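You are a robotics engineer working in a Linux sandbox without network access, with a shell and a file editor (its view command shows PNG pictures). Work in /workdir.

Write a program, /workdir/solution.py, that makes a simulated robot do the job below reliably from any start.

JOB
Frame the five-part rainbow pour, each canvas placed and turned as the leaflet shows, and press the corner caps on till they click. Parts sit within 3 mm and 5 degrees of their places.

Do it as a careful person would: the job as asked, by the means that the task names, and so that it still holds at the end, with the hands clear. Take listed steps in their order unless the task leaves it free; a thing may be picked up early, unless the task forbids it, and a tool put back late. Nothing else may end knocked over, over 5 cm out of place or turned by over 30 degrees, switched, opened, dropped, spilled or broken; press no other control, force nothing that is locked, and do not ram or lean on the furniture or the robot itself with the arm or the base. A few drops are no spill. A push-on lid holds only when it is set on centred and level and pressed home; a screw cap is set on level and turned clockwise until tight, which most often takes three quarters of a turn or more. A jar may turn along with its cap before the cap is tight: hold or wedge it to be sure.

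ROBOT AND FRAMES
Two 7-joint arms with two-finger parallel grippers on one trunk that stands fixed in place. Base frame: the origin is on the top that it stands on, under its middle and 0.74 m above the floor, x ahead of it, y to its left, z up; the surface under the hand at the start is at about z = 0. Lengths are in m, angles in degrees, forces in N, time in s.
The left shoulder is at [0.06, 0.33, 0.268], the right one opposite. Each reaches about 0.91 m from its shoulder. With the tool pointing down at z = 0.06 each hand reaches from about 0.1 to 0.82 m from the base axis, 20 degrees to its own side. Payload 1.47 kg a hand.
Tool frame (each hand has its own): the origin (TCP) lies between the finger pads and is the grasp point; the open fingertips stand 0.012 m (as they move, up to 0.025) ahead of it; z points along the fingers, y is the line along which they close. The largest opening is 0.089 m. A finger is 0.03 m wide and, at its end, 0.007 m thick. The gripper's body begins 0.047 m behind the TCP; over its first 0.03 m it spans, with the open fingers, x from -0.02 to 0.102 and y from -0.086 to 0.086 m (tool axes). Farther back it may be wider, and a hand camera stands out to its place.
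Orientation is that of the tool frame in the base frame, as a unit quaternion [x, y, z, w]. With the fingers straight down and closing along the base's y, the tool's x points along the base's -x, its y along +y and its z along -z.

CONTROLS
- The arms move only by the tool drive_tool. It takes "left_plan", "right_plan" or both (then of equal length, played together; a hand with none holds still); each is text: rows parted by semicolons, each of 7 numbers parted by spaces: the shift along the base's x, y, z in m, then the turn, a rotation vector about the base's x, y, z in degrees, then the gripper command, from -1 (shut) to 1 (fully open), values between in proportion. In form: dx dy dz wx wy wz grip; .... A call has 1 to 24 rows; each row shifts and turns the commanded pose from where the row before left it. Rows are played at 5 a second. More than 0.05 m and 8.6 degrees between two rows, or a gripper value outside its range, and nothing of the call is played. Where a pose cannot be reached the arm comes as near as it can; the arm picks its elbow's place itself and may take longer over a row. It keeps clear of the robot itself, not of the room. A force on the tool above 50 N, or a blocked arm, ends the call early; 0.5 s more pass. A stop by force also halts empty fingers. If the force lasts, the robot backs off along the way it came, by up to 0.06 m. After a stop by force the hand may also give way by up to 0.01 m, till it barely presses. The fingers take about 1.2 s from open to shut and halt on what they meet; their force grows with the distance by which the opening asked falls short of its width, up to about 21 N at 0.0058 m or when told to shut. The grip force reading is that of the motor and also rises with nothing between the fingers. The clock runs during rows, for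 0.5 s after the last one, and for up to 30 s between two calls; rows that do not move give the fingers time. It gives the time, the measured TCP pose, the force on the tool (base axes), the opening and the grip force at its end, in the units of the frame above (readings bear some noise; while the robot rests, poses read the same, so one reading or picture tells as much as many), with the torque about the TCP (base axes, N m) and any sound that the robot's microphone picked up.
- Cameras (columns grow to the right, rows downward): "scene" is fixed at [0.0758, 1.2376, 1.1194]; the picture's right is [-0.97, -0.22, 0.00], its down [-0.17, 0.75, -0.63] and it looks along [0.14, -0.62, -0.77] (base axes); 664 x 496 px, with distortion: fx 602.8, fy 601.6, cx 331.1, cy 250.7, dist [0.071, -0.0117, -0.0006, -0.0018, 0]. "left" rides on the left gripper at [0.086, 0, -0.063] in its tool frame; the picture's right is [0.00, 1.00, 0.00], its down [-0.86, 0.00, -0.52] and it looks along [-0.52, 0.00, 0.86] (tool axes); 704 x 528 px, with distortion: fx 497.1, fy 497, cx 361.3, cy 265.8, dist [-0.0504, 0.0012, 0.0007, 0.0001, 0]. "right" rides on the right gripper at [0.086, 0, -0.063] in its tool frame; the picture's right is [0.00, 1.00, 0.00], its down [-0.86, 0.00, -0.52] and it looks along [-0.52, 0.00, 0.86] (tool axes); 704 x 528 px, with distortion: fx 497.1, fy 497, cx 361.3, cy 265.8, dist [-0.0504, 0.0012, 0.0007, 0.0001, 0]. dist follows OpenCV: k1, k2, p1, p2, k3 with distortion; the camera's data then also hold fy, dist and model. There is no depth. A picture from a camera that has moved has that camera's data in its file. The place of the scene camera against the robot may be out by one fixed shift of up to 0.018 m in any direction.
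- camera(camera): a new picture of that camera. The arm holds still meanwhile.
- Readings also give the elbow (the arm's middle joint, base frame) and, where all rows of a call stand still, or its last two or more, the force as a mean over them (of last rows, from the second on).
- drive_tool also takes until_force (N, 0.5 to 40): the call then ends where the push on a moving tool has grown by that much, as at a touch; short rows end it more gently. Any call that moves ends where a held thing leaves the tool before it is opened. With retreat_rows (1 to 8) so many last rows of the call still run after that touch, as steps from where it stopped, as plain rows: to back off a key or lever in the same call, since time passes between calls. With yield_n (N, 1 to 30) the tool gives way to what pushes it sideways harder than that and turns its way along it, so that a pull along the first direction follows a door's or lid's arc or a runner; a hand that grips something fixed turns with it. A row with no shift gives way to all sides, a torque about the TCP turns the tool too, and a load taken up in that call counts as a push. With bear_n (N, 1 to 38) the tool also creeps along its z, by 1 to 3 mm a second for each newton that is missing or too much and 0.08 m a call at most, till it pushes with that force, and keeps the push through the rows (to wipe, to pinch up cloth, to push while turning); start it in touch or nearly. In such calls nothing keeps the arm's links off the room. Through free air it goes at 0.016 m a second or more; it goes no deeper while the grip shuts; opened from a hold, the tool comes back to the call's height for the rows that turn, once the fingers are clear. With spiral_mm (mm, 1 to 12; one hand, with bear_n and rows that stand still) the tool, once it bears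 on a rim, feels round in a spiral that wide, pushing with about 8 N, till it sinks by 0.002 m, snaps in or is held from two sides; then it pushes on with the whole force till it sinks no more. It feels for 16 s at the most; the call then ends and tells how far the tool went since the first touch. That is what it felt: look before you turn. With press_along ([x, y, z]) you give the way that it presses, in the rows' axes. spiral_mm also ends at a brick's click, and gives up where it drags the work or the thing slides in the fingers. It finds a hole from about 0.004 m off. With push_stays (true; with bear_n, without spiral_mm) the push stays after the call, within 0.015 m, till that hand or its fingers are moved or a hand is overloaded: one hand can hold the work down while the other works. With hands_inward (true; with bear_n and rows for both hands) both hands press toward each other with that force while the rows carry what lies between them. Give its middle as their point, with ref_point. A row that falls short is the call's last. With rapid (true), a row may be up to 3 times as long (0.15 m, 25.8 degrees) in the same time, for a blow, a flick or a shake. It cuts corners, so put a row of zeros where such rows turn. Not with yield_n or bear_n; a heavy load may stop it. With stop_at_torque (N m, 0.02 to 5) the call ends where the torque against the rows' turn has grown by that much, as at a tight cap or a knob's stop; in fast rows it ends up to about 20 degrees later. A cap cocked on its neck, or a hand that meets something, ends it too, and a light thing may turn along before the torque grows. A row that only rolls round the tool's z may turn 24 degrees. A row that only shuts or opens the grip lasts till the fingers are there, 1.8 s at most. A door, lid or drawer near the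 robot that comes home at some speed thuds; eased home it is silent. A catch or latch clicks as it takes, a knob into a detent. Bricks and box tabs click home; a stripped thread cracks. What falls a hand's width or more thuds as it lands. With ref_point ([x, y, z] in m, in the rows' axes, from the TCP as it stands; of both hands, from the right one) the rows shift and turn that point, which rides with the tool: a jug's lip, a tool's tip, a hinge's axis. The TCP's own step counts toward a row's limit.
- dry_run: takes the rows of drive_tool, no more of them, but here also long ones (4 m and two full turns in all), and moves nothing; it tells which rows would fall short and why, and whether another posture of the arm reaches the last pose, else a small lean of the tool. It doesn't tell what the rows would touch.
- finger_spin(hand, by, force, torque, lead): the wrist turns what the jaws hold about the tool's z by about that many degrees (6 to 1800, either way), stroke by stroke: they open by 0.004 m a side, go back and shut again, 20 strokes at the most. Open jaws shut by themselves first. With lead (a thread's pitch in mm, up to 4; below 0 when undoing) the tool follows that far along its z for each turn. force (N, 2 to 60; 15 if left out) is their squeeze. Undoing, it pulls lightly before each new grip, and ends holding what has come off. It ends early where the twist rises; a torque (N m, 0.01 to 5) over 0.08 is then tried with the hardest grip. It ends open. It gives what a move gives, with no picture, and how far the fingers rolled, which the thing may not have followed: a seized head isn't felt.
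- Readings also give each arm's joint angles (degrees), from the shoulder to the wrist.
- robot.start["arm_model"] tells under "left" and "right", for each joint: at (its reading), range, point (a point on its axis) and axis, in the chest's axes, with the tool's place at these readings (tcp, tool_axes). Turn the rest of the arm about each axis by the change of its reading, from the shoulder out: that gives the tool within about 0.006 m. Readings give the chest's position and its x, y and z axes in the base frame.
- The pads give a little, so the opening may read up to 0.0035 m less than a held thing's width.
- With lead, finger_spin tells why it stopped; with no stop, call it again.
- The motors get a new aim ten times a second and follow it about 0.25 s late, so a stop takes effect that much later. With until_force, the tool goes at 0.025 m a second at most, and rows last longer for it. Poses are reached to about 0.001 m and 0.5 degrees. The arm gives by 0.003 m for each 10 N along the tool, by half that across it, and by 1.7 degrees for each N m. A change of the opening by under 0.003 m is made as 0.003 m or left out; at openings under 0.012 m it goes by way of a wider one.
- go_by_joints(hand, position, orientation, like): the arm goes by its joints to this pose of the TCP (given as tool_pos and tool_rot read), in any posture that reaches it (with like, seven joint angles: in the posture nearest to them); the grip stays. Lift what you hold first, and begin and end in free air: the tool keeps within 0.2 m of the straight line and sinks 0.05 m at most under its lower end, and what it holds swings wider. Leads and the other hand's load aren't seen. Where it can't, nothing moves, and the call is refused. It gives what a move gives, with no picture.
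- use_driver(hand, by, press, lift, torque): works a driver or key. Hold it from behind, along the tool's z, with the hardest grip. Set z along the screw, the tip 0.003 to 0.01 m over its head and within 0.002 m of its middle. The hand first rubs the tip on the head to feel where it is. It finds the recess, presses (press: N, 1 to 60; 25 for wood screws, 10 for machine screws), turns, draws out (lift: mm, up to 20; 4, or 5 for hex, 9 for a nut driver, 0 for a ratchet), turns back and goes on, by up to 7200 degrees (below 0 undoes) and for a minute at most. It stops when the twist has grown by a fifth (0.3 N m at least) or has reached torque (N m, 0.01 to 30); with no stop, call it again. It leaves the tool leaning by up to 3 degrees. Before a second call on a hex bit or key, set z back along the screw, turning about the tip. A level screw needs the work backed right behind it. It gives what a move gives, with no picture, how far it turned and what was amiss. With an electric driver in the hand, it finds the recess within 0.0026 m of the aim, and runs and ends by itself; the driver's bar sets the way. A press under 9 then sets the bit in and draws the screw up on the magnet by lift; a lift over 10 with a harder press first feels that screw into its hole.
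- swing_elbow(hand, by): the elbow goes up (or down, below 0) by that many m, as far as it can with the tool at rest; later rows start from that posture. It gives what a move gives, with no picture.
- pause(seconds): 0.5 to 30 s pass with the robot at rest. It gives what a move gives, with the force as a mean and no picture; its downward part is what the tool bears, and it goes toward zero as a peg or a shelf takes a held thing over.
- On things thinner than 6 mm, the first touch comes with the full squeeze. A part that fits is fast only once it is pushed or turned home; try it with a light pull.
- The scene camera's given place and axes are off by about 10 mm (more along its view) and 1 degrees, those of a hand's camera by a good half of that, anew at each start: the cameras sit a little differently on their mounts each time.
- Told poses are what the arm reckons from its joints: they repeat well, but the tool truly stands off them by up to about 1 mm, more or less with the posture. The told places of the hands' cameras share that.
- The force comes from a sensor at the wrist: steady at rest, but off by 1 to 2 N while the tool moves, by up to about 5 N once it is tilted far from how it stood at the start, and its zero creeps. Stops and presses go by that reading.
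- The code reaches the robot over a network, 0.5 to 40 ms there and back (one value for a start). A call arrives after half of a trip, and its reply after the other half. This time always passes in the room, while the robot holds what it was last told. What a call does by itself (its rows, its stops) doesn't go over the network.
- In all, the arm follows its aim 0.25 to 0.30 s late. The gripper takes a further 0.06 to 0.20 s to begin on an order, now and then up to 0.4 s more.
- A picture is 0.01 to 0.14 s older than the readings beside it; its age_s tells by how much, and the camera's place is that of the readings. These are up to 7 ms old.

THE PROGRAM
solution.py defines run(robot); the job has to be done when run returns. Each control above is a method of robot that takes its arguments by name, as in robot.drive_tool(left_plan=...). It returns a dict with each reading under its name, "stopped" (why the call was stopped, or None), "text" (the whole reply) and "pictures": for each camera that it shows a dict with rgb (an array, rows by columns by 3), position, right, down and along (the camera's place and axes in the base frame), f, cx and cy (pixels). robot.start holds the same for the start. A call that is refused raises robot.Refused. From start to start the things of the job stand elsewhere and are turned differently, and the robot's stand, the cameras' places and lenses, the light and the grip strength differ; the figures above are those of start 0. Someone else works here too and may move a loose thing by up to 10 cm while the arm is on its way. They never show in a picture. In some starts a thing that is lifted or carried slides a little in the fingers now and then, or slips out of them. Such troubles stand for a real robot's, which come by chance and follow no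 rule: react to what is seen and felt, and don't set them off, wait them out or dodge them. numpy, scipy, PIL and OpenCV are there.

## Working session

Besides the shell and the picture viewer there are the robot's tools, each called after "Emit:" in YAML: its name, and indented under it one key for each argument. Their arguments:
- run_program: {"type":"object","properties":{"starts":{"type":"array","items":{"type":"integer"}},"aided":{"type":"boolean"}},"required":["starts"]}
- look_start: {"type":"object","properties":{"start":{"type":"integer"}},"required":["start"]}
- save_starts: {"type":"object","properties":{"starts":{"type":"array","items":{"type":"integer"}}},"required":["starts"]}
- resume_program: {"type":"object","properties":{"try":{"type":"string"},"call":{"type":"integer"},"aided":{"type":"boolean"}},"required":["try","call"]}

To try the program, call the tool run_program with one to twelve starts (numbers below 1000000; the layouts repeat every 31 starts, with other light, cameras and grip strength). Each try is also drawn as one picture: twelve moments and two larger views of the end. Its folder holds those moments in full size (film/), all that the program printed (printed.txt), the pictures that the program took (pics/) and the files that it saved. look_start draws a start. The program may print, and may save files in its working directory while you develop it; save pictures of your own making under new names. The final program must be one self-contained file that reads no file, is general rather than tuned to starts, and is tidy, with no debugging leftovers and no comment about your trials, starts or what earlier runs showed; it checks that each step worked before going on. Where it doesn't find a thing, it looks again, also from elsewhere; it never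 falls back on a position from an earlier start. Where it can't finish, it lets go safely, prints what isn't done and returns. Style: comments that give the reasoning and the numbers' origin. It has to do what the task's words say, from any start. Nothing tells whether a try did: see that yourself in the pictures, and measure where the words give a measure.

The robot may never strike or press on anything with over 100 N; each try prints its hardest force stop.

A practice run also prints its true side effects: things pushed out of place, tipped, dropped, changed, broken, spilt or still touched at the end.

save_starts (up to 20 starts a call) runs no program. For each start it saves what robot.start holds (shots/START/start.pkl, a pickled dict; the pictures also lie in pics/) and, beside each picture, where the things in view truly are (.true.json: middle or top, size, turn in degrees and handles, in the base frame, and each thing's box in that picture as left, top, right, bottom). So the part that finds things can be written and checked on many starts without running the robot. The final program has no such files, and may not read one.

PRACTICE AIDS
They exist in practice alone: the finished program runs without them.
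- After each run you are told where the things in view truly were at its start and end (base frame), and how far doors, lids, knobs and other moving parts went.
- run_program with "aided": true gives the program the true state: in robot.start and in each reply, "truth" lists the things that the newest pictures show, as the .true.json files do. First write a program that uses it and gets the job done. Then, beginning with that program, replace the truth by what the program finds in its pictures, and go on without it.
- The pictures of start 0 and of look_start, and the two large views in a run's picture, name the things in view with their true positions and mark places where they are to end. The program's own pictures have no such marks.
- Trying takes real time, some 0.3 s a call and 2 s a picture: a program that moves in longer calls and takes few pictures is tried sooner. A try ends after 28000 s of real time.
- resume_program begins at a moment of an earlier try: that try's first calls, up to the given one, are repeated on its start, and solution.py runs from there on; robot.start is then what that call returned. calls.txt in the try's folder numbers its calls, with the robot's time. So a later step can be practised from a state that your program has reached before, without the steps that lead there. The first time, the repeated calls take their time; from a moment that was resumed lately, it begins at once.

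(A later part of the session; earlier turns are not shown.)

```bash
cd /workdir && cat src/40_sight.py
```

```text
# ---------------------------------------------------------------- seeing
# A thing is first found by its colours, to a few mm, and then measured by its outline.

# Colour classes, as bits. Hue and strength are the angle and length of (log R/G, log G/B) less
# the table's own, which takes out the light and the camera's cast. NEW marks a colour that is
# looked for where no known thing accounts for it.
PLAIN, DARK, WOOD, RED, YELLOW, GREEN, BLUE, PURPLE, HIDDEN, NEW = (1 << k for k in range(10))
ANY = HIDDEN - 1
PAINTS = dict(zip(COLOURS, (RED, YELLOW, GREEN, BLUE, PURPLE)))
HUES = {WOOD: (56, 14, 0.2, 0.85), RED: (-10, 26, 0.5, 9), YELLOW: (82, 17, 0.45, 9),
        GREEN: (138, 30, 0.45, 9), BLUE: (234, 24, 0.5, 9), PURPLE: (294, 24, 0.55, 9)}
BALL = unit(np.array([d for d in itertools.product((-1, 0, 1), repeat=3) if any(d)]))


class View:
    """One picture of a hand's camera, undistorted, and the tool's pose when it was taken."""

    def __init__(self, picture, arm):
        self.arm = arm
        # The camera's axes are told with more digits than the tool's, the tool's place steadier.
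        axes = Rotation.from_matrix(np.array([picture[k] for k in ("right", "down", "along")]).T)
        self.tool = pose(arm.pose[:3, 3], axes.as_matrix() @ MOUNT[:3, :3].T)
        self.lens = np.array([[picture["f"], 0, picture["cx"]], [0, picture["fy"], picture["cy"]],
                              [0, 0, 1]])
        self.size = picture["rgb"].shape[1::-1]
        maps = cv2.initUndistortRectifyMap(self.lens, np.array(picture["dist"], float), None,
                                           self.lens, self.size, cv2.CV_32FC1)
        self.rgb = cv2.remap(np.ascontiguousarray(picture["rgb"]), *maps, cv2.INTER_CUBIC)
        self.framed = ~self.cover([carry(self.tool, piece) for piece in fingers(arm.width).pieces],
                                  5 if arm.calibrated else 35)
        self.framed[:3] = self.framed[-3:] = self.framed[:, :3] = self.framed[:, -3:] = False
        self.balls = np.vstack([arm.balls()[:-9], arm.other.balls()])  # less the camera's own hand
        self.radii = 1.25 * np.append(RADII[:-9], RADII)

    def shown(self):
        """Mask of the pixels in which no part of the robot stands."""
        ring = rot(2, np.arange(12) * 30 * DEG)[:, :, 0]
        solids = [c + r * BALL for c, r in zip(self.balls, self.radii)]
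        solids += [np.vstack([(x, y, z) + (r + 0.008) * ring for z in ends])
                   for x, y, r, *ends in POSTS]
        return self.framed & ~self.cover(solids, 3)

    def sees(self, points):
        """Whether points lie in the picture, with neither robot nor leaflet in front of them."""
        eye = self.camera[:3, 3]
        rays, balls = points - eye, self.balls - eye
        nearest = np.clip(rays @ balls.T / norm(rays)[:, None] ** 2, 0, 1)[..., None] * rays[:, None]
        return (self.lookup(self.framed, self.pixels(points))
                & (norm(nearest - balls) > self.radii).all(1)
                & (self.arm.room.gaps(np.linspace(points, eye, 12)[1:], False).min(0) > 0.002))

    @property
    def camera(self):
        return self.tool @ self.arm.mount

    def project(self, points):
        """Pixels of points in the camera's frame; what is behind it lands far outside."""
        flat_points = points[..., :2] / np.maximum(points[..., 2:], 0.005)
        return flat_points * self.lens.diagonal()[:2] + self.lens[:2, 2]

    def pixels(self, points):
        return self.project(carry(inv(self.camera), points))

    def ground(self, pixels, z):
        """Where the pixels' rays meet the level z."""
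        rays = np.append(pixels, np.ones((len(pixels), 1)), 1) @ np.linalg.inv(self.lens).T
        rays, eye = rays @ self.camera[:3, :3].T, self.camera[:3, 3]
        return eye + rays * (z - eye[2]) / np.minimum(rays[:, 2:], -0.05)

    def lookup(self, image, pixels):
        at = np.clip(np.rint(pixels), 0, np.array(self.size) - 1).astype(int)
        return image[at[..., 1], at[..., 0]]

    def cover(self, solids, margin):
        """Mask of the pixels that convex solids, each given by its corners, stand in."""
        mask, camera = np.zeros(self.size[::-1], np.uint8), inv(self.camera)
        for corners in solids:
            seen = carry(camera, corners)
            if seen[:, 2].max() > 0.02:
                pixels = np.clip(self.project(seen), -20000, 20000).astype(np.int32)
                cv2.fillConvexPoly(mask, cv2.convexHull(pixels), 1)
        return cv2.dilate(mask, np.ones((2 * margin + 1,) * 2, np.uint8)) > 0

    def classes(self):
        """Each pixel's colour classes."""
        log = np.log(cv2.GaussianBlur(self.rgb.astype(np.float32), (0, 0), 1) + 4)
        tint, light = log[..., :2] - log[..., 1:], log.max(2)
        rows, columns = np.nonzero(self.shown[::4, ::4])
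        some = 4 * np.stack([columns, rows], 1)
        ahead = norm(self.ground(some, 0) - (0.3, 0, 0))
        some = some[ahead <= np.percentile(ahead, 70)]  # leaves out most of floor and wall
        some = some[self.lookup(light, some) >= np.percentile(self.lookup(light, some), 45)]
        tint = tint - np.median(self.lookup(tint, some), 0)
        light = light - np.median(self.lookup(light, some))
        hue, strength = np.arctan2(tint[..., 1], tint[..., 0]) / DEG, norm(tint)
        out = np.where((light < -0.6) & (strength < 0.4), DARK, 0)
        for bit, (middle, width, weakest, strongest) in HUES.items():
            out[(np.abs(wrap(hue - middle, 360)) < width) & (strength > weakest)
                & (strength < strongest)] |= bit
        out[out == DARK | WOOD] = WOOD
        return np.where(self.shown, np.maximum(out, PLAIN), HIDDEN).astype(np.uint16)

    def edges(self, pixels, normals, reach):
        """The four clearest edges along each normal: how far off each is, and how clear (0 to 1)."""
        image = cv2.GaussianBlur(self.rgb.astype(np.float32), (0, 0), 0.6)
        steps = np.arange(-reach - 1.5, reach + 1.6, 0.5)
        line = pixels[:, None] + steps[:, None] * normals[:, None]
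        aside = normals[:, None, ::-1] * (1, -1)
        profile = sum(cv2.remap(image, (line + k * aside).astype(np.float32), None, cv2.INTER_CUBIC)
                      for k in (-1.5, 0, 1.5)) / 3
        slope = norm(profile[:, 2:] - profile[:, :-2])
        before, here, after = slope[:, :-2], slope[:, 1:-1], slope[:, 2:]
        peak = (here > before) & (here >= after) & self.lookup(self.framed, line[:, 2:-2])
        place = steps[2:-2] + 0.25 * (before - after) / np.minimum(before - 2 * here + after, -1e-6)
        height = np.maximum(here - 2.5, 0) * peak  # the grain makes slopes of up to 2.5 levels
        best = np.argsort(-height, 1)[:, :4]
        height = np.take_along_axis(height, best, 1)
        return np.take_along_axis(place * peak, best, 1), height / (height + 6)


Fit = collections.namedtuple("Fit", "pose share mount")
SHARP = 0.7  # pixels by which a found edge may miss the true one


def outline_in(view, things, seen, hiders):
    """Outline points of a group of (shape, pose), whose frame the camera sees at `seen`."""
    eye, found = inv(seen)[:3, 3], []
    for shape, place in things:
        far = max(norm(carry(place, shape.centre) - eye) - norm(shape.half), abs(eye[2]), 0.06)
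        points, outward = shape.outline(carry(inv(place), eye), min(0.012 * far, 0.004))
        found.append((carry(place, points), outward @ place[:3, :3].T))
    points, outward = (np.concatenate(column) for column in zip(*found))
    keep = view.sees(carry(view.camera @ seen, points))
    points, outward = points[keep], outward[keep]
    for group, grow in ((things, -0.3 * MM), (hiders, 1.5 * MM)):
        for shape, place in group:
            keep = ~shape.hides(carry(inv(place), eye), carry(inv(place), points), grow)
            points, outward = points[keep], outward[keep]
    pixels = view.project(carry(seen, points))
    out, along = (view.project(carry(seen, points + 1e-4 * d)) - pixels
                  for d in (outward, unit(np.cross(outward, points - eye))))
    normals = unit(along[:, ::-1] * (1, -1))
    return points, pixels, normals * np.sign(np.sum(normals * out, 1))[:, None], outward


def settle(slopes, places, clear, offset, tries):
    """The step, in units of the spread, that puts most outline points on edges, and which ones.

    Several random first guesses are each drawn to their nearest edges by least squares with an
    ever narrower kernel, and the best end is taken: shadows and neighbours make false edges.
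    """
    count = slopes.shape[1]
    steps = np.random.default_rng(0).normal(size=(tries, count)) * (np.arange(tries) > 0)[:, None]
    widest = max(0.25 * norm(slopes).max(), 2) if tries > 1 else 1.5
    for width in np.geomspace(widest, SHARP, 9):
        miss = places - (steps @ slopes.T)[..., None]
        pull = clear / (1 + (miss / width) ** 2) ** 2
        nearest = pull.argmax(2)[..., None]
        miss, pull = (np.take_along_axis(v, nearest, 2)[..., 0] for v in (miss, pull))
        weight = pull / (2 * width) ** 2  # neighbouring points err alike, so each counts less
        normal = (slopes.T * weight[:, None]) @ slopes + np.eye(count)
        wanted = (weight * miss) @ slopes - steps - offset
        steps = steps + np.linalg.solve(normal, wanted[..., None])[..., 0]
    best = np.argmax(pull.sum(1) - 0.5 * np.sum((steps + offset) ** 2, 1))
    return steps[best], pull[best] > 0.08


def fit(views, things, start, leeway, hiders=(), mount_leeway=spread(), blur=0.15 * MM):
    """Measure the pose of a rigid group of (shape, pose), and if asked the camera's mount too.

    hiders are other (shape, pose) in the base frame; blur is by how much the group's pieces or the
    views may disagree. The result's share is the part of the outline that lies on edges, for the
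    worse of its two directions: a rail's long sides alone would fit anywhere along it.
    """
    scale = np.append(leeway, mount_leeway)
    free = np.diag(scale)[scale > 0]
    x = np.zeros(len(free))

    def seen(view, at):
        v = at @ free
        return inv(view.camera @ nudge(v[6:])) @ start @ nudge(v[:6])

    for tries in (48, 1, 1):
        found = []
        local = [(shape, inv(start @ nudge(x @ free)) @ place) for shape, place in hiders]
        for view in views:
            points, pixels, normals, outward = outline_in(view, things, seen(view, x), local)
            if len(points) >= 8:
                slopes = np.stack([np.sum((view.project(carry(seen(view, x + 0.01 * d), points))
                                           - pixels) * normals, 1) / 0.01 for d in np.eye(len(x))], 1)
                depth = np.median(carry(seen(view, x), points)[:, 2])
                coarse = max(1, blur * view.lens[0, 0] / depth / SHARP)
                reach = max(4 * coarse, min(2.5 * norm(slopes).max(), 70) * (tries > 1))
                places, clear = view.edges(pixels, normals, reach)
                found.append((slopes / coarse, places / coarse, clear, outward))
        if not found:
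            return Fit(start, 0.0, np.eye(4))
        *columns, outward = (np.concatenate(column) for column in zip(*found))
        step, on_edge = settle(*columns, x, tries)
        x = x + step
    facing = unit(outward[:, :2]) ** 2
    share = min((on_edge @ facing + on_edge.mean()) / (facing.sum(0) + 1))
    return Fit(start @ nudge(x @ free), share, nudge((x @ free)[6:]))


def pattern(part):
    """What a part looks like: groups of (classes, points). The first is its own colour."""
    other = ANY & ~WOOD
    if part.kind == "canvas":
        paint, across = PAINTS[part.colour], span(0.021, 7)
        return [(paint, grid(across, span(0.014, 5) - 0.006, 0.016)),
                (DARK | paint, grid(across, (-0.048, -0.044), 0.016)),
                (PLAIN, grid(across, (0.041, 0.046), 0.016)),
                (ANY & ~paint, grid((-0.035, 0.035), span(0.02, 5), 0.008)),
                (ANY & ~DARK & ~paint, grid(across, (-0.056, -0.061), 0.008))]
    if part.kind == "board":
        blocks = np.arange(-2, 3) * PITCH
        return [(DARK, np.vstack([grid(span(0.17, 12), (-0.078, -0.056, 0.056, 0.078), BOARD_TOP),
                                  grid((-0.19, -0.168, 0.168, 0.19), span(0.05, 5), BOARD_TOP)])),
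                (ANY & ~DARK, grid(span(0.18, 12), (-0.095, 0.095), 0.005)),
                *((ANY & ~DARK | HIDDEN, grid(x, span(0.07, 7), 0.005)) for x in (-0.206, 0.206)),
                *((DARK | HIDDEN, grid(x, span(0.05, 5), BOARD_TOP)) for x in (-0.172, 0.172)),
                (DARK, grid(blocks[1:] - PITCH / 2, span(0.03, 5), BOARD_TOP)),
                (ANY & ~DARK, grid(np.add.outer(blocks, (-0.009, 0.009)).ravel(), span(0.025, 3),
                                   BLOCK_TOP))]
    if part.kind in ("cap", "tape"):
        ring = rot(2, np.arange(16) * 22.5 * DEG)[:, :, 0]
        bit, inner, outer = (YELLOW, 0.005, 0.018) if part.kind == "cap" else (BLUE, 0.051, 0.072)
        return [(bit, inner * ring + 1.6 * part.shape.centre),
                (ANY & ~bit, outer * ring + part.shape.centre)]
    end = part.shape.half[0]
    return [(WOOD, grid(span(end - 0.02, 24), (-0.006, 0.006), 0.012)),
            (other, grid(span(end - 0.02, 12), (-0.02, 0.02), 0.01))] + [
        group for s in (-1, 1) for group in (
            (WOOD, grid(s * (end - np.array([0.005, 0.012, 0.02])), (-0.006, 0.006), 0.01)),
            (other, grid(s * (end + np.array([0.008, 0.014])), span(0.005, 3), 0.01)))]


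def leaflet_pattern():
    """The two rows of five colours in the leaflet's large drawings (mm on its face)."""
    groups = []
    for k, colour in enumerate(COLOURS):
        for x, z in ((78 + 24 * k, 52), (-68 + 21.5 * k, 64.5 - 3.1 * k)):
            x, z, _ = MM * grid(x + span(5, 3), z + span(3, 3), 0).T
            groups.append((PAINTS[colour], np.stack([x, z * np.tan(LEAFLET_LEAN) - LEAFLET[1], z], 1)))
    return groups


def patches(view, classes, bits, least, z=0.012):
    """Connected patches of a colour, each as points on the level z and its area (m2)."""
    mask = cv2.morphologyEx((classes & bits > 0).astype(np.uint8), cv2.MORPH_OPEN, np.ones((3, 3)))
    count, names, stats, _ = cv2.connectedComponentsWithStats(mask)
    found = []
    for k in range(1, count):
        if stats[k, cv2.CC_STAT_AREA] >= 20:
            points = view.ground(np.argwhere(names == k)[:, ::-1], z)
            depth = carry(inv(view.camera), points)[:, 2]
            area = np.sum(depth ** 3) / view.lens[0, 0] ** 2 / (view.camera[2, 3] - z)
            if area > least and depth.min() < 1.0:
                found.append((points, area))
    return found


def match(pictures, groups, guesses, lifted=False):
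    """The pose near the guesses at which a pattern fits best, and each group's share.

    pictures are (view, classes), guesses (x, y, z, roll, pitch, yaw). The best dozen are jolted
    at random, less and less; only a lifted thing may leave the table.
    """
    points = np.concatenate([p for _, p in groups])
    wanted = np.concatenate([np.full(len(p), bits) for bits, p in groups])
    member = np.concatenate([np.tile(row / len(p), (len(p), 1))
                             for row, (_, p) in zip(np.eye(len(groups)), groups)])
    size, draw = np.abs(points[:, :2]).max(0), np.random.default_rng(0)
    scale = (max(1, 12 * size[0]), 1, lifted, *(lifted * (size[::-1] > 0.03) / size[::-1] / 2),
             1 / size.max())
    for step in [*np.repeat((0.016, 0.008, 0.005, 0.003, 0.002), 1 + 3 * lifted), 0.0]:
        turns = rot(2, guesses[:, 5]) @ rot(1, guesses[:, 4]) @ rot(0, guesses[:, 3])
        placed = points @ np.swapaxes(turns, 1, 2) + guesses[:, None, :3]
        shares = np.mean([view.lookup(classes, view.pixels(placed)) & wanted > 0
                          for view, classes in pictures], 0) @ member
        order = np.argsort(0.3 * norm(guesses[:, 3:5]) - shares.sum(1) - shares[:, 0])[:12]
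        place, share = pose(guesses[order[0], :3], turns[order[0]]), shares[order[0]]
        jolts = draw.normal(size=(12, 24, 6)) * draw.random((12, 24, 1)) * step * scale
        jolts[..., :3] = jolts[..., :3] @ rot(2, -guesses[order, 5])
        guesses = np.vstack([guesses[order], (guesses[order, None] + jolts).reshape(-1, 6)])
    return place, share


def guesses_in(points):
    """First guesses for a part in a patch: along the lines between random pairs of its points."""
    a, b = points[np.random.default_rng(0).integers(len(points), size=(2, min(len(points), 1200)))]
    return np.column_stack([(a + b)[:, :2] / 2, 0 * a, np.arctan2(*(a - b).T[1::-1])])


def spot_leaflet(view):
    """The leaflet's pose, or None. First guesses: a red and a blue patch 3 canvases apart."""
    groups, guesses = leaflet_pattern(), []
    reds, blues = ([p.mean(0) for p, area in patches(view, view.classes, bit, 4e-5, 0.052)
                    if area < 1.2e-3] for bit in (RED, BLUE))
    for red, blue in itertools.product(reds, blues):
        if abs(norm(blue - red) - 0.072) < 0.012:
            yaw = np.arctan2(*(blue - red)[1::-1])
            guesses.append((*(red - rot(2, yaw) @ groups[0][1].mean(0))[:2], 0, 0, 0, yaw))
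    if guesses:
        place, share = match([(view, view.classes)], groups, np.repeat(guesses, 12, 0))
        if np.sum(share > 0.6) >= 8:
            return place
    return None


# Least area (m2) of a part's own colour: about half of what it shows from straight above.
LEAST_AREA = {"board": 0.004, "canvas": 0.0009, "long rail": 0.003, "short rail": 0.0014,
              "cap": 0.0001, "tape": 0.002}


def spot(view, classes, part, groups):
    """Poses at which the picture shows a part, and the middles of its colour's other patches."""
    found, unexplained = [], []
    for points, area in patches(view, classes, groups[0][0], LEAST_AREA[part.kind] / 3):
        if part.kind == "cap" and area > 8 * LEAST_AREA["cap"]:
            continue
        if area > LEAST_AREA[part.kind]:
            place, share = match([(view, classes)], groups, guesses_in(points))
            if share.min() > 0.45 and share.mean() > 0.8:
                found.append(place)
                continue
        unexplained.append(np.median(points, 0))
    return found, unexplained
```

```bash
cd /workdir && cat src/50_arm.py src/60_table.py
```

```text
# ---------------------------------------------------------------- moving an arm

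class Setback(Exception):
    """A step did not go as planned. The job looks at how things stand and tries anew."""


class Arm:
    """One arm with its gripper and camera."""

    def __init__(self, robot, side, room, readings):
        self.robot, self.side, self.room, self.readings = robot, side, room, readings
        self.chain = Chain(side)
        self.other = None
        self.mount, self.calibrated = MOUNT, False
        self.aim, self.opening = self.pose, self.width  # as last commanded
        self.part, self.hold = None, None  # what it holds, and its pose in the tool's frame
        self.clicks = 0  # heard during this arm's moves
        self.refused = []  # postures that the robot would not take

    def read(self, name):
        return np.array(self.readings[f"{self.side}_{name}"], float)

    @property
    def pose(self):
        return pose(self.read("tool_pos"), Rotation.from_quat(self.read("tool_rot")).as_matrix())

    @property
    def posture(self):
        return self.read("joint angles") * DEG * self.chain.signs

    @property
    def width(self):
        return float(np.clip(self.read("grip_width"), 0, OPEN))

    @property
    def holds(self):
        """Whether the fingers press on something; open in the air, they read 0.2 N at most."""
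        return self.width > 0.005 and self.read("grip_force") > 0.5

    def balls(self):
        return self.chain.balls(self.posture, self.width)

    def planner(self, opening=None, shape=None, hold=None, other_rests=False):
        """A planner for the arm as it is, or as it will be with another opening and load."""
        if shape is None and self.part:
            shape, hold = self.part.shape, self.hold
        load = () if shape is None else carry(hold, shape.rim(0.025, 0))
        other = self.other.chain.balls(self.other.rest(), OPEN) if other_rests else self.other.balls()
        return Planner(self.chain, self.room, other, self.width if opening is None else opening,
                       load, self.refused)

    def rest(self):
        """Folded up on the arm's outer side, with the tips well above the table."""
        return DEG * np.array([85 * self.chain.outward, -44, 0, 163, 0, 61, 0])

    def call(self, control, **arguments):
        reply = getattr(self.robot, control)(**arguments)
        self.readings.update(reply)
        self.clicks += any(word in str(reply.get("heard")) for word in ("snap", "click"))
        if reply["stopped"]:
            self.aim = self.pose
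        return reply["stopped"] or ""

    def reach(self, goal, move):
        """Make a move and check where it ended. Tells whether a touch that was asked for ended it."""
        for _ in range(6):
            stop = move()
            if "left the tool" not in stop or not self.holds:  # a light hold can read as lost
                break
        if "as much as was asked" in stop:
            return True
        shift, turn = between(self.pose, goal)
        give = 1.2 * MM * norm(self.read("force"))  # stretched out, the arm yields 1 mm a newton
        if not stop and (norm(shift) > 4 * MM + give or norm(turn) > 4 * DEG):
            self.aim, stop = self.pose, "it fell short of its aim"
            self.refused.append(self.posture)
        if stop:
            raise Setback(f"{self.side} arm: {stop}")
        self.aim = goal
        return False

    def travel(self, posture, tool=None):
        """Go to a posture on a free path. The other arm makes way first if it is in that path."""
        path = self.planner(other_rests=not self.other.part).path(self.posture, posture)
        if path and self.planner().passes_other(path):
            self.other.follow(self.other.planner().path(self.other.posture, self.other.rest()) or [])
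            path = self.planner().path(self.posture, posture)
        try:
            if path is None:
                raise Setback(f"the {self.side} arm has no free path")
            self.follow(path, tool)
        except Setback as setback:
            if "left the tool" not in str(setback):
                self.refused.append(posture)
            raise

    def follow(self, path, tool=None):
        for a, b in zip(path, path[1:]):
            self.leg(a, b, tool if b is path[-1] else None)

    def leg(self, a, b, tool=None):
        """Run the joints straight from a to b.

        The move is halved till the tool bulges by under 45 mm, which go_by_joints takes as it is.
        Where that call finds it too tight, rows do it bit by bit; they have a guard of their own.
        """
        goal = self.chain.tool(b) if tool is None else tool
        ends = self.chain.links(np.array([a, (a + b) / 2, b]))[-1][0]
        if norm((ends[1] - (ends[0] + ends[2]) / 2) * (0.3, 0.3, 1)) < 0.045:
            try:
                return self.reach(goal, functools.partial(
                    self.call, "go_by_joints", hand=self.side, position=goal[:3, 3].tolist(),
                    orientation=Rotation.from_matrix(goal[:3, :3]).as_quat().tolist(),
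                    like=(b * self.chain.signs / DEG).tolist()))
            except self.robot.Refused:
                if np.abs(self.posture - a).max() > 25 * DEG:
                    raise Setback(f"the {self.side} arm has strayed from its path") from None
                if np.abs(b - a).max() < 12 * DEG:
                    return self.drive(goal)
        self.leg(a, (a + b) / 2)
        return self.leg((a + b) / 2, b, tool)

    def play(self, goals=(), step=1, still=0, **options):
        """Rows that lead straight from pose to pose by `step` at most, then some still ones."""
        rows = []
        for start, goal in zip([self.aim, *goals], goals):
            shift, turn = between(start, goal)
            count = int(max(1, np.ceil(norm(shift) / step), np.ceil(norm(turn) / (8 * DEG))))
            rows += [np.append(shift, turn / DEG) / count] * count
        grip = np.clip(2 * self.opening / OPEN - 1, -1, 1)
        plan = "; ".join(" ".join(f"{v:.6f}" for v in (*row, grip))
                         for row in rows + [np.zeros(6)] * still)
        return self.call("drive_tool", **{f"{self.side}_plan": plan}, **options)

    def drive(self, *goals, step=0.02, **options):
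        return self.reach(goals[-1], lambda: self.play(goals, step, **options))

    def withdraw(self):
        """Straight up past the neighbouring parts, and on to where the hand came down from."""
        self.drive(raised(self.aim, 0.025), over(self.aim))

    def weigh(self, *goals, step=0.004):
        """Move, stand still, and return the steady force and torque."""
        self.drive(*goals, step=step, still=2)
        return np.append(self.read("force"), self.read("wrist_torque"))

    def line_up(self, goal):
        """Weigh at a pose that is met as closely as the arm can: its aim goes in steps of 1 mm."""
        for _ in range(3):
            load = self.weigh(goal)
            miss = self.pose[:3, 3] - goal[:3, 3]
            if np.abs(miss).max() < 0.6 * MM:
                break
            self.aim = pose(miss - np.clip(miss, -0.3 * MM, 0.3 * MM)) @ goal
        return load

    def feel(self, goal, force):
        """Move straight toward a pose, and tell whether a touch ended the move first."""
        return self.drive(goal, step=0.005, until_force=force)

    def grip(self, opening):
        if abs(opening - self.opening) > 0.1 * MM:
            self.opening = opening
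            for _ in range(4):  # a first light touch that comes and goes ends the call early
                if not self.play(still=1):
                    break

    def look(self):
        return View(self.robot.camera(camera=self.side)["pictures"][self.side], self)

    def viewpoint(self, points, distance, headings, tilts=(31, 15, 0, 48, -14)):
        """Cost, posture and pose of the best place to see the points from, or None.

        A heading is the way from the TCP to its camera. The tool is tilted about the line along
        which it closes; at 31 degrees the camera looks straight down.
        """
        planner, middle, offers = self.planner(OPEN, other_rests=True), np.mean(points, 0), []
        for heading, tilt, far in itertools.product(headings, tilts, (1, 0.8, 1.25)):
            camera = pose(turn=rot(2, heading + np.pi) @ rot(1, tilt * DEG) @ FINGERS_DOWN) @ MOUNT
            # The aim lies a little above the picture's middle, away from the fingers.
            camera[:3, 3] = middle - far * distance * camera[:3, :3] @ (0, -0.12, 1)
            x, y, z = carry(inv(camera), points).T
            framed = (np.abs(x) < np.where(y > 0.1 * z, 0.26, 0.64) * z) & (np.abs(y) < 0.48 * z)
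            rays = np.linspace(points, camera[:3, 3], 24)[1:]
            blocked = (self.room.gaps(rays, unknown=False).min(0) < 0.004) | (
                norm(rays[..., None, :] - planner.other) < RADII + 0.015).any((0, 2)) | (
                norm(rays - self.chain.shoulder) < 0.08).any(0)
            missed = np.mean(~framed | blocked)
            if missed < 0.7:
                offers.append((10 * missed + 2 * (missed > 0) + (abs(tilt - 28) / 35) ** 2
                               + 2 * abs(far - 1), camera @ inv(MOUNT)))
        best = None
        for cost, tool in sorted(offers, key=lambda offer: offer[0]):
            if best and cost > best[0]:
                break
            posture = planner.posture(tool, CARRY_HEIGHT + 0.01, ROOMY + 0.01)
            if posture is not None:
                cost += 0.6 * strain(posture) + 0.15 * np.abs(posture - self.posture).max()
                if best is None or cost < best[0]:
                    best = cost, posture, tool
        return best


# ---------------------------------------------------------------- knowing the table

HEADINGS = np.arange(0, 360, 30) * DEG
ALONE = np.eye(4)


class Table:
    """Where everything lies, found and kept up to date with the two hands' cameras."""

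    def __init__(self, arms, room):
        self.arms, self.room = arms, room
        self.board, self.tape = Part("board"), Part("tape")
        self.parts = [Part("canvas", colour) for colour in COLOURS] + [
            Part(kind) for kind in ["long rail"] * 2 + ["short rail"] * 2 + ["cap"] * 4]
        self.seated = {}  # each part that sits on the board, and its pose in the board's frame
        self.views = []  # of the latest search
        self.top = np.vstack([BASES, (0, 0)])  # places that are known to be on the table

    def known(self, but=()):
        return [p for p in [self.board, self.tape] + self.parts
                if p.pose is not None and p not in but]

    def frame(self):
        """The board and what sits on it, as one rigid group."""
        return [(self.board.shape, ALONE)] + [(p.shape, on) for p, on in self.seated.items()]

    def put(self, part, place):
        part.pose = place
        corners = carry(place, part.shape.rim(1, 0))[:, :2]
        self.top = cv2.convexHull(np.vstack([self.top, corners]).astype(np.float32))[:, 0]
        if part is not self.tape:
            self.room.widen(corners)
        if part is self.board:
            for seated, on in self.seated.items():
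                seated.pose = place @ on

    def lose(self, part):
        if part.pose is not None:
            part.last_seen, part.pose = part.pose, None

    def hiders(self, views, but):
        return [(p.shape, p.pose) for p in self.known(but)] + [
            (view.arm.part.shape, view.tool @ view.arm.hold) for view in views if view.arm.part]

    def measure(self, part, views, leeway, start=None, **options):
        """Fit a part's outline; for the board, that of all that sits on it too."""
        whole = part is self.board
        hiders = self.hiders(views, [part, *(self.seated if whole else ())])
        return fit(views, self.frame() if whole else [(part.shape, ALONE)],
                   part.pose if start is None else start, leeway, hiders, **options)

    def look_at(self, points, distance, arms=None, headings=HEADINGS, **options):
        """A picture of some points, by the arm that gets there best; None if neither does."""
        offers = [(arm.viewpoint(points, distance, headings, **options), arm)
                  for arm in arms or self.arms]
        offers = [(offer[0] + norm(np.mean(points, 0) - arm.chain.shoulder), arm, *offer[1:])
                  for offer, arm in offers if offer]
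        for _, arm, posture, tool in sorted(offers, key=lambda offer: offer[0]):
            try:
                arm.travel(posture, tool)
            except Setback as setback:
                print("A viewpoint is left out:", setback)
                continue
            if arm.planner(OPEN).slack(posture[None], CARRY_HEIGHT)[0] > 0:
                arm.grip(OPEN)  # wide open, the fingers hide least
            return arm.look()
        return None

    # ---- finding

    def board_pattern(self):
        """The board's pattern, less what the seated parts hide, and with their own colours."""
        groups = []
        for bits, points in pattern(self.board):
            for part, on in self.seated.items():
                gap = box_gap(carry(inv(on), points), part.shape.centre, part.shape.half)
                points = points[gap > (0.012 if bits == DARK else 0.002)]
            if len(points):
                groups.append((bits, points))
        own = [(pattern(p)[0][0], carry(on, pattern(p)[0][1])) for p, on in self.seated.items()]
        if not own:
            return groups
        anything = functools.reduce(lambda a, b: a | b, [bits for bits, _ in own], DARK)
        return [(anything, pattern(self.board)[0][1])] + groups + own

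    def take_in(self, view, wanted):
        """Find the wanted parts in a picture. Returns places of their colours that are left over."""
        leftover = []
        for name in dict.fromkeys(part.name for part in wanted):
            alike = [part for part in wanted if part.name == name and part.pose is None]
            while alike:
                part = alike.pop()
                solids = [carry(p.pose, piece) for p in self.known() for piece in p.shape.pieces]
                if self.room.leaflet is not None:
                    solids.append(carry(self.room.leaflet, LEAFLET_CORNERS * (1, 0.85, 1)))
                classes = np.where(view.cover(solids, 2) & view.shown, PLAIN, view.classes)
                groups = self.board_pattern() if part is self.board else pattern(part)
                places, others = spot(view, classes, part, groups)
                if not any(self.accept(part, view, place) for place in places):
                    if part is not self.tape:
                        leftover += [(part, p) for p in others + [p[:3, 3] for p in places]]
                    break
        return leftover

    def accept(self, part, view, place):
        """Take a find if the picture shows nearly all of it and its outline lies on edges."""
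        if view.sees(carry(place, part.shape.rim(0.01, 0.01))).mean() < 0.8:
            return False
        result = self.measure(part, [view], part.leeway(4, 0.5 if view.arm.calibrated else 6), place)
        reach = min(norm(result.pose[:2, 3] - arm.chain.shoulder[:2]) for arm in self.arms)
        if result.share < 0.7 or reach > 0.9:  # true finds show 0.8 and more, false ones about 0.5
            return False
        self.put(part, level(result.pose))
        return True

    def search(self, wanted, around=(0.38, 0.1), reuse=False):
        """Look over the table, outward from a place, till the leaflet and these parts are found.

        Patches of a wanted colour are looked at first. A second round looks from closer by and
        from other sides.
        """
        def missing():
            return self.room.leaflet is None or any(p.pose is None for p in wanted)

        earlier, self.views = self.views if reuse else [], []
        for distance, headings in ((0.52, HEADINGS), (0.36, HEADINGS + 15 * DEG)):
            unseen = grid(np.arange(-0.06, 0.85, 0.04), span(1.08, 55), 0.01)
            reach = np.minimum(*(norm((unseen - arm.chain.shoulder)[:, :2]) for arm in self.arms))
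            unseen, leads, followed = unseen[reach < 0.8], [], [np.full(3, 9.0)]
            while missing():
                unseen = unseen[self.room.gaps(unseen, unknown=False) > 0.01]
                leads = [(part, p) for part, p in leads if part.pose is None and self.is_bare(p)
                         and norm(np.array(followed) - p).min() > 0.05]
                if earlier:
                    view = earlier.pop(0)
                elif leads:
                    part, place = leads.pop(np.argmin([norm(p[:2] - around) for _, p in leads]))
                    followed.append(place)
                    size = min(part.shape.half.max(), 0.1) + 0.01
                    view = self.look_at(place + grid(span(size, 3), span(size, 3), 0),
                                        distance * (0.6 + 4 * size), headings=headings)
                elif len(unseen):
                    worth = np.exp(-norm(unseen[:, :2] - around) / 0.15)
                    close = norm(unseen[:, None] - unseen) < 0.28 * distance
                    chosen = close[np.argmax(close @ worth)]
                    view = self.look_at(unseen[chosen], distance, headings=headings)
                    unseen = unseen[~chosen]
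                else:
                    break
                if view:
                    self.views.append(view)
                    if self.room.leaflet is None:
                        self.room.set_leaflet(spot_leaflet(view))
                    leads += self.take_in(view, [self.tape] + wanted)
                    inner = cv2.erode(view.shown.astype(np.uint8), np.ones((41, 41), np.uint8))
                    steep = unit(view.camera[:3, 3] - unseen)[:, 2] > 0.6
                    unseen = unseen[~(steep & (view.lookup(inner, view.pixels(unseen)) > 0))]
        return not missing()

    def is_bare(self, point):
        """Whether a place lies within reach and clear of all that is known."""
        reach = min(norm((point - arm.chain.shoulder)[:2]) for arm in self.arms)
        return (reach < 0.82 and point[0] > -0.08 and self.room.gaps(point, unknown=False) > 0
                and self.gaps(point[None])[0] > 0.005)

    def gaps(self, points, but=()):
        """Distance of points from the known parts, on the level."""
        gaps = [box_gap(carry(inv(p.pose), points)[:, :2], p.shape.centre[:2], p.shape.half[:2])
                for p in self.known(but)]
        return np.min(gaps + [np.ones(len(points))], 0)

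    def has_room(self, part, place):
        """Whether a part can be laid at a place, with 30 mm round it for the fingers."""
        rim = carry(place, part.shape.rim(0.015, 0.01))
        return (self.gaps(rim, [part]).min() > 0.03 and self.room.gaps(rim).min() > 0.04 and all(
            cv2.pointPolygonTest(self.top, (float(x), float(y)), True) > -0.02 for x, y, _ in rim))

    def calibrate(self, arm):
        """Find how the camera sits on the hand, by seeing the board from several sides.

        The mount may be off by 10 mm and half a degree, and the pins leave 0.5 mm of play.
        """
        blocks = carry(self.board.pose, grid(np.arange(-2, 3) * PITCH, 0, BLOCK_TOP))
        middle = blocks[np.argmin(np.abs(norm((blocks - arm.chain.shoulder)[:, :2]) - 0.36)
                                  + 0.3 * norm(blocks - blocks[2]))]
        away = np.arctan2(*(middle - arm.chain.shoulder)[1::-1])
        views = [self.look_at(middle + grid(span(0.02, 2), span(0.02, 2), 0), distance, [arm],
                              away + DEG * (turn + span(30, 5)), tilts=tilts)
                 for distance, turn, tilts in ((0.36, -100, (15, 0, 31)), (0.18, -110, (0, 15)),
                                               (0.2, 0, (0, 15, 31)), (0.18, 110, (0, 15)),
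                                               (0.32, 90, (15, 0, 31)))]
        views = [view for view in views if view]
        if len(views) < 3:
            raise Setback(f"the {arm.side} camera cannot see the board from enough sides")
        # One view alone first: that leaves the others within the reach of the edge search.
        for some, board, mount in ((views[:1], spread(4, 4, yaw=0.6), spread(1, 1, 6, 0.1, 0.1, 0.1)),
                                   (views, spread(3, 3, yaw=0.4), spread(3, 3, 3, 0.4, 0.4, 0.4)),
                                   (views, spread(2, 2, yaw=0.3), spread(2, 2, 2, 0.3, 0.3, 0.3))):
            result = self.measure(self.board, some, board, mount_leeway=mount)
            arm.mount = arm.mount @ result.mount
            self.put(self.board, result.pose)
        if result.share < 0.6:
            arm.mount = MOUNT
            self.lose(self.board)
            raise Setback(f"the {arm.side} camera's pictures of the board do not agree")
        arm.calibrated = True
        self.views += views
```

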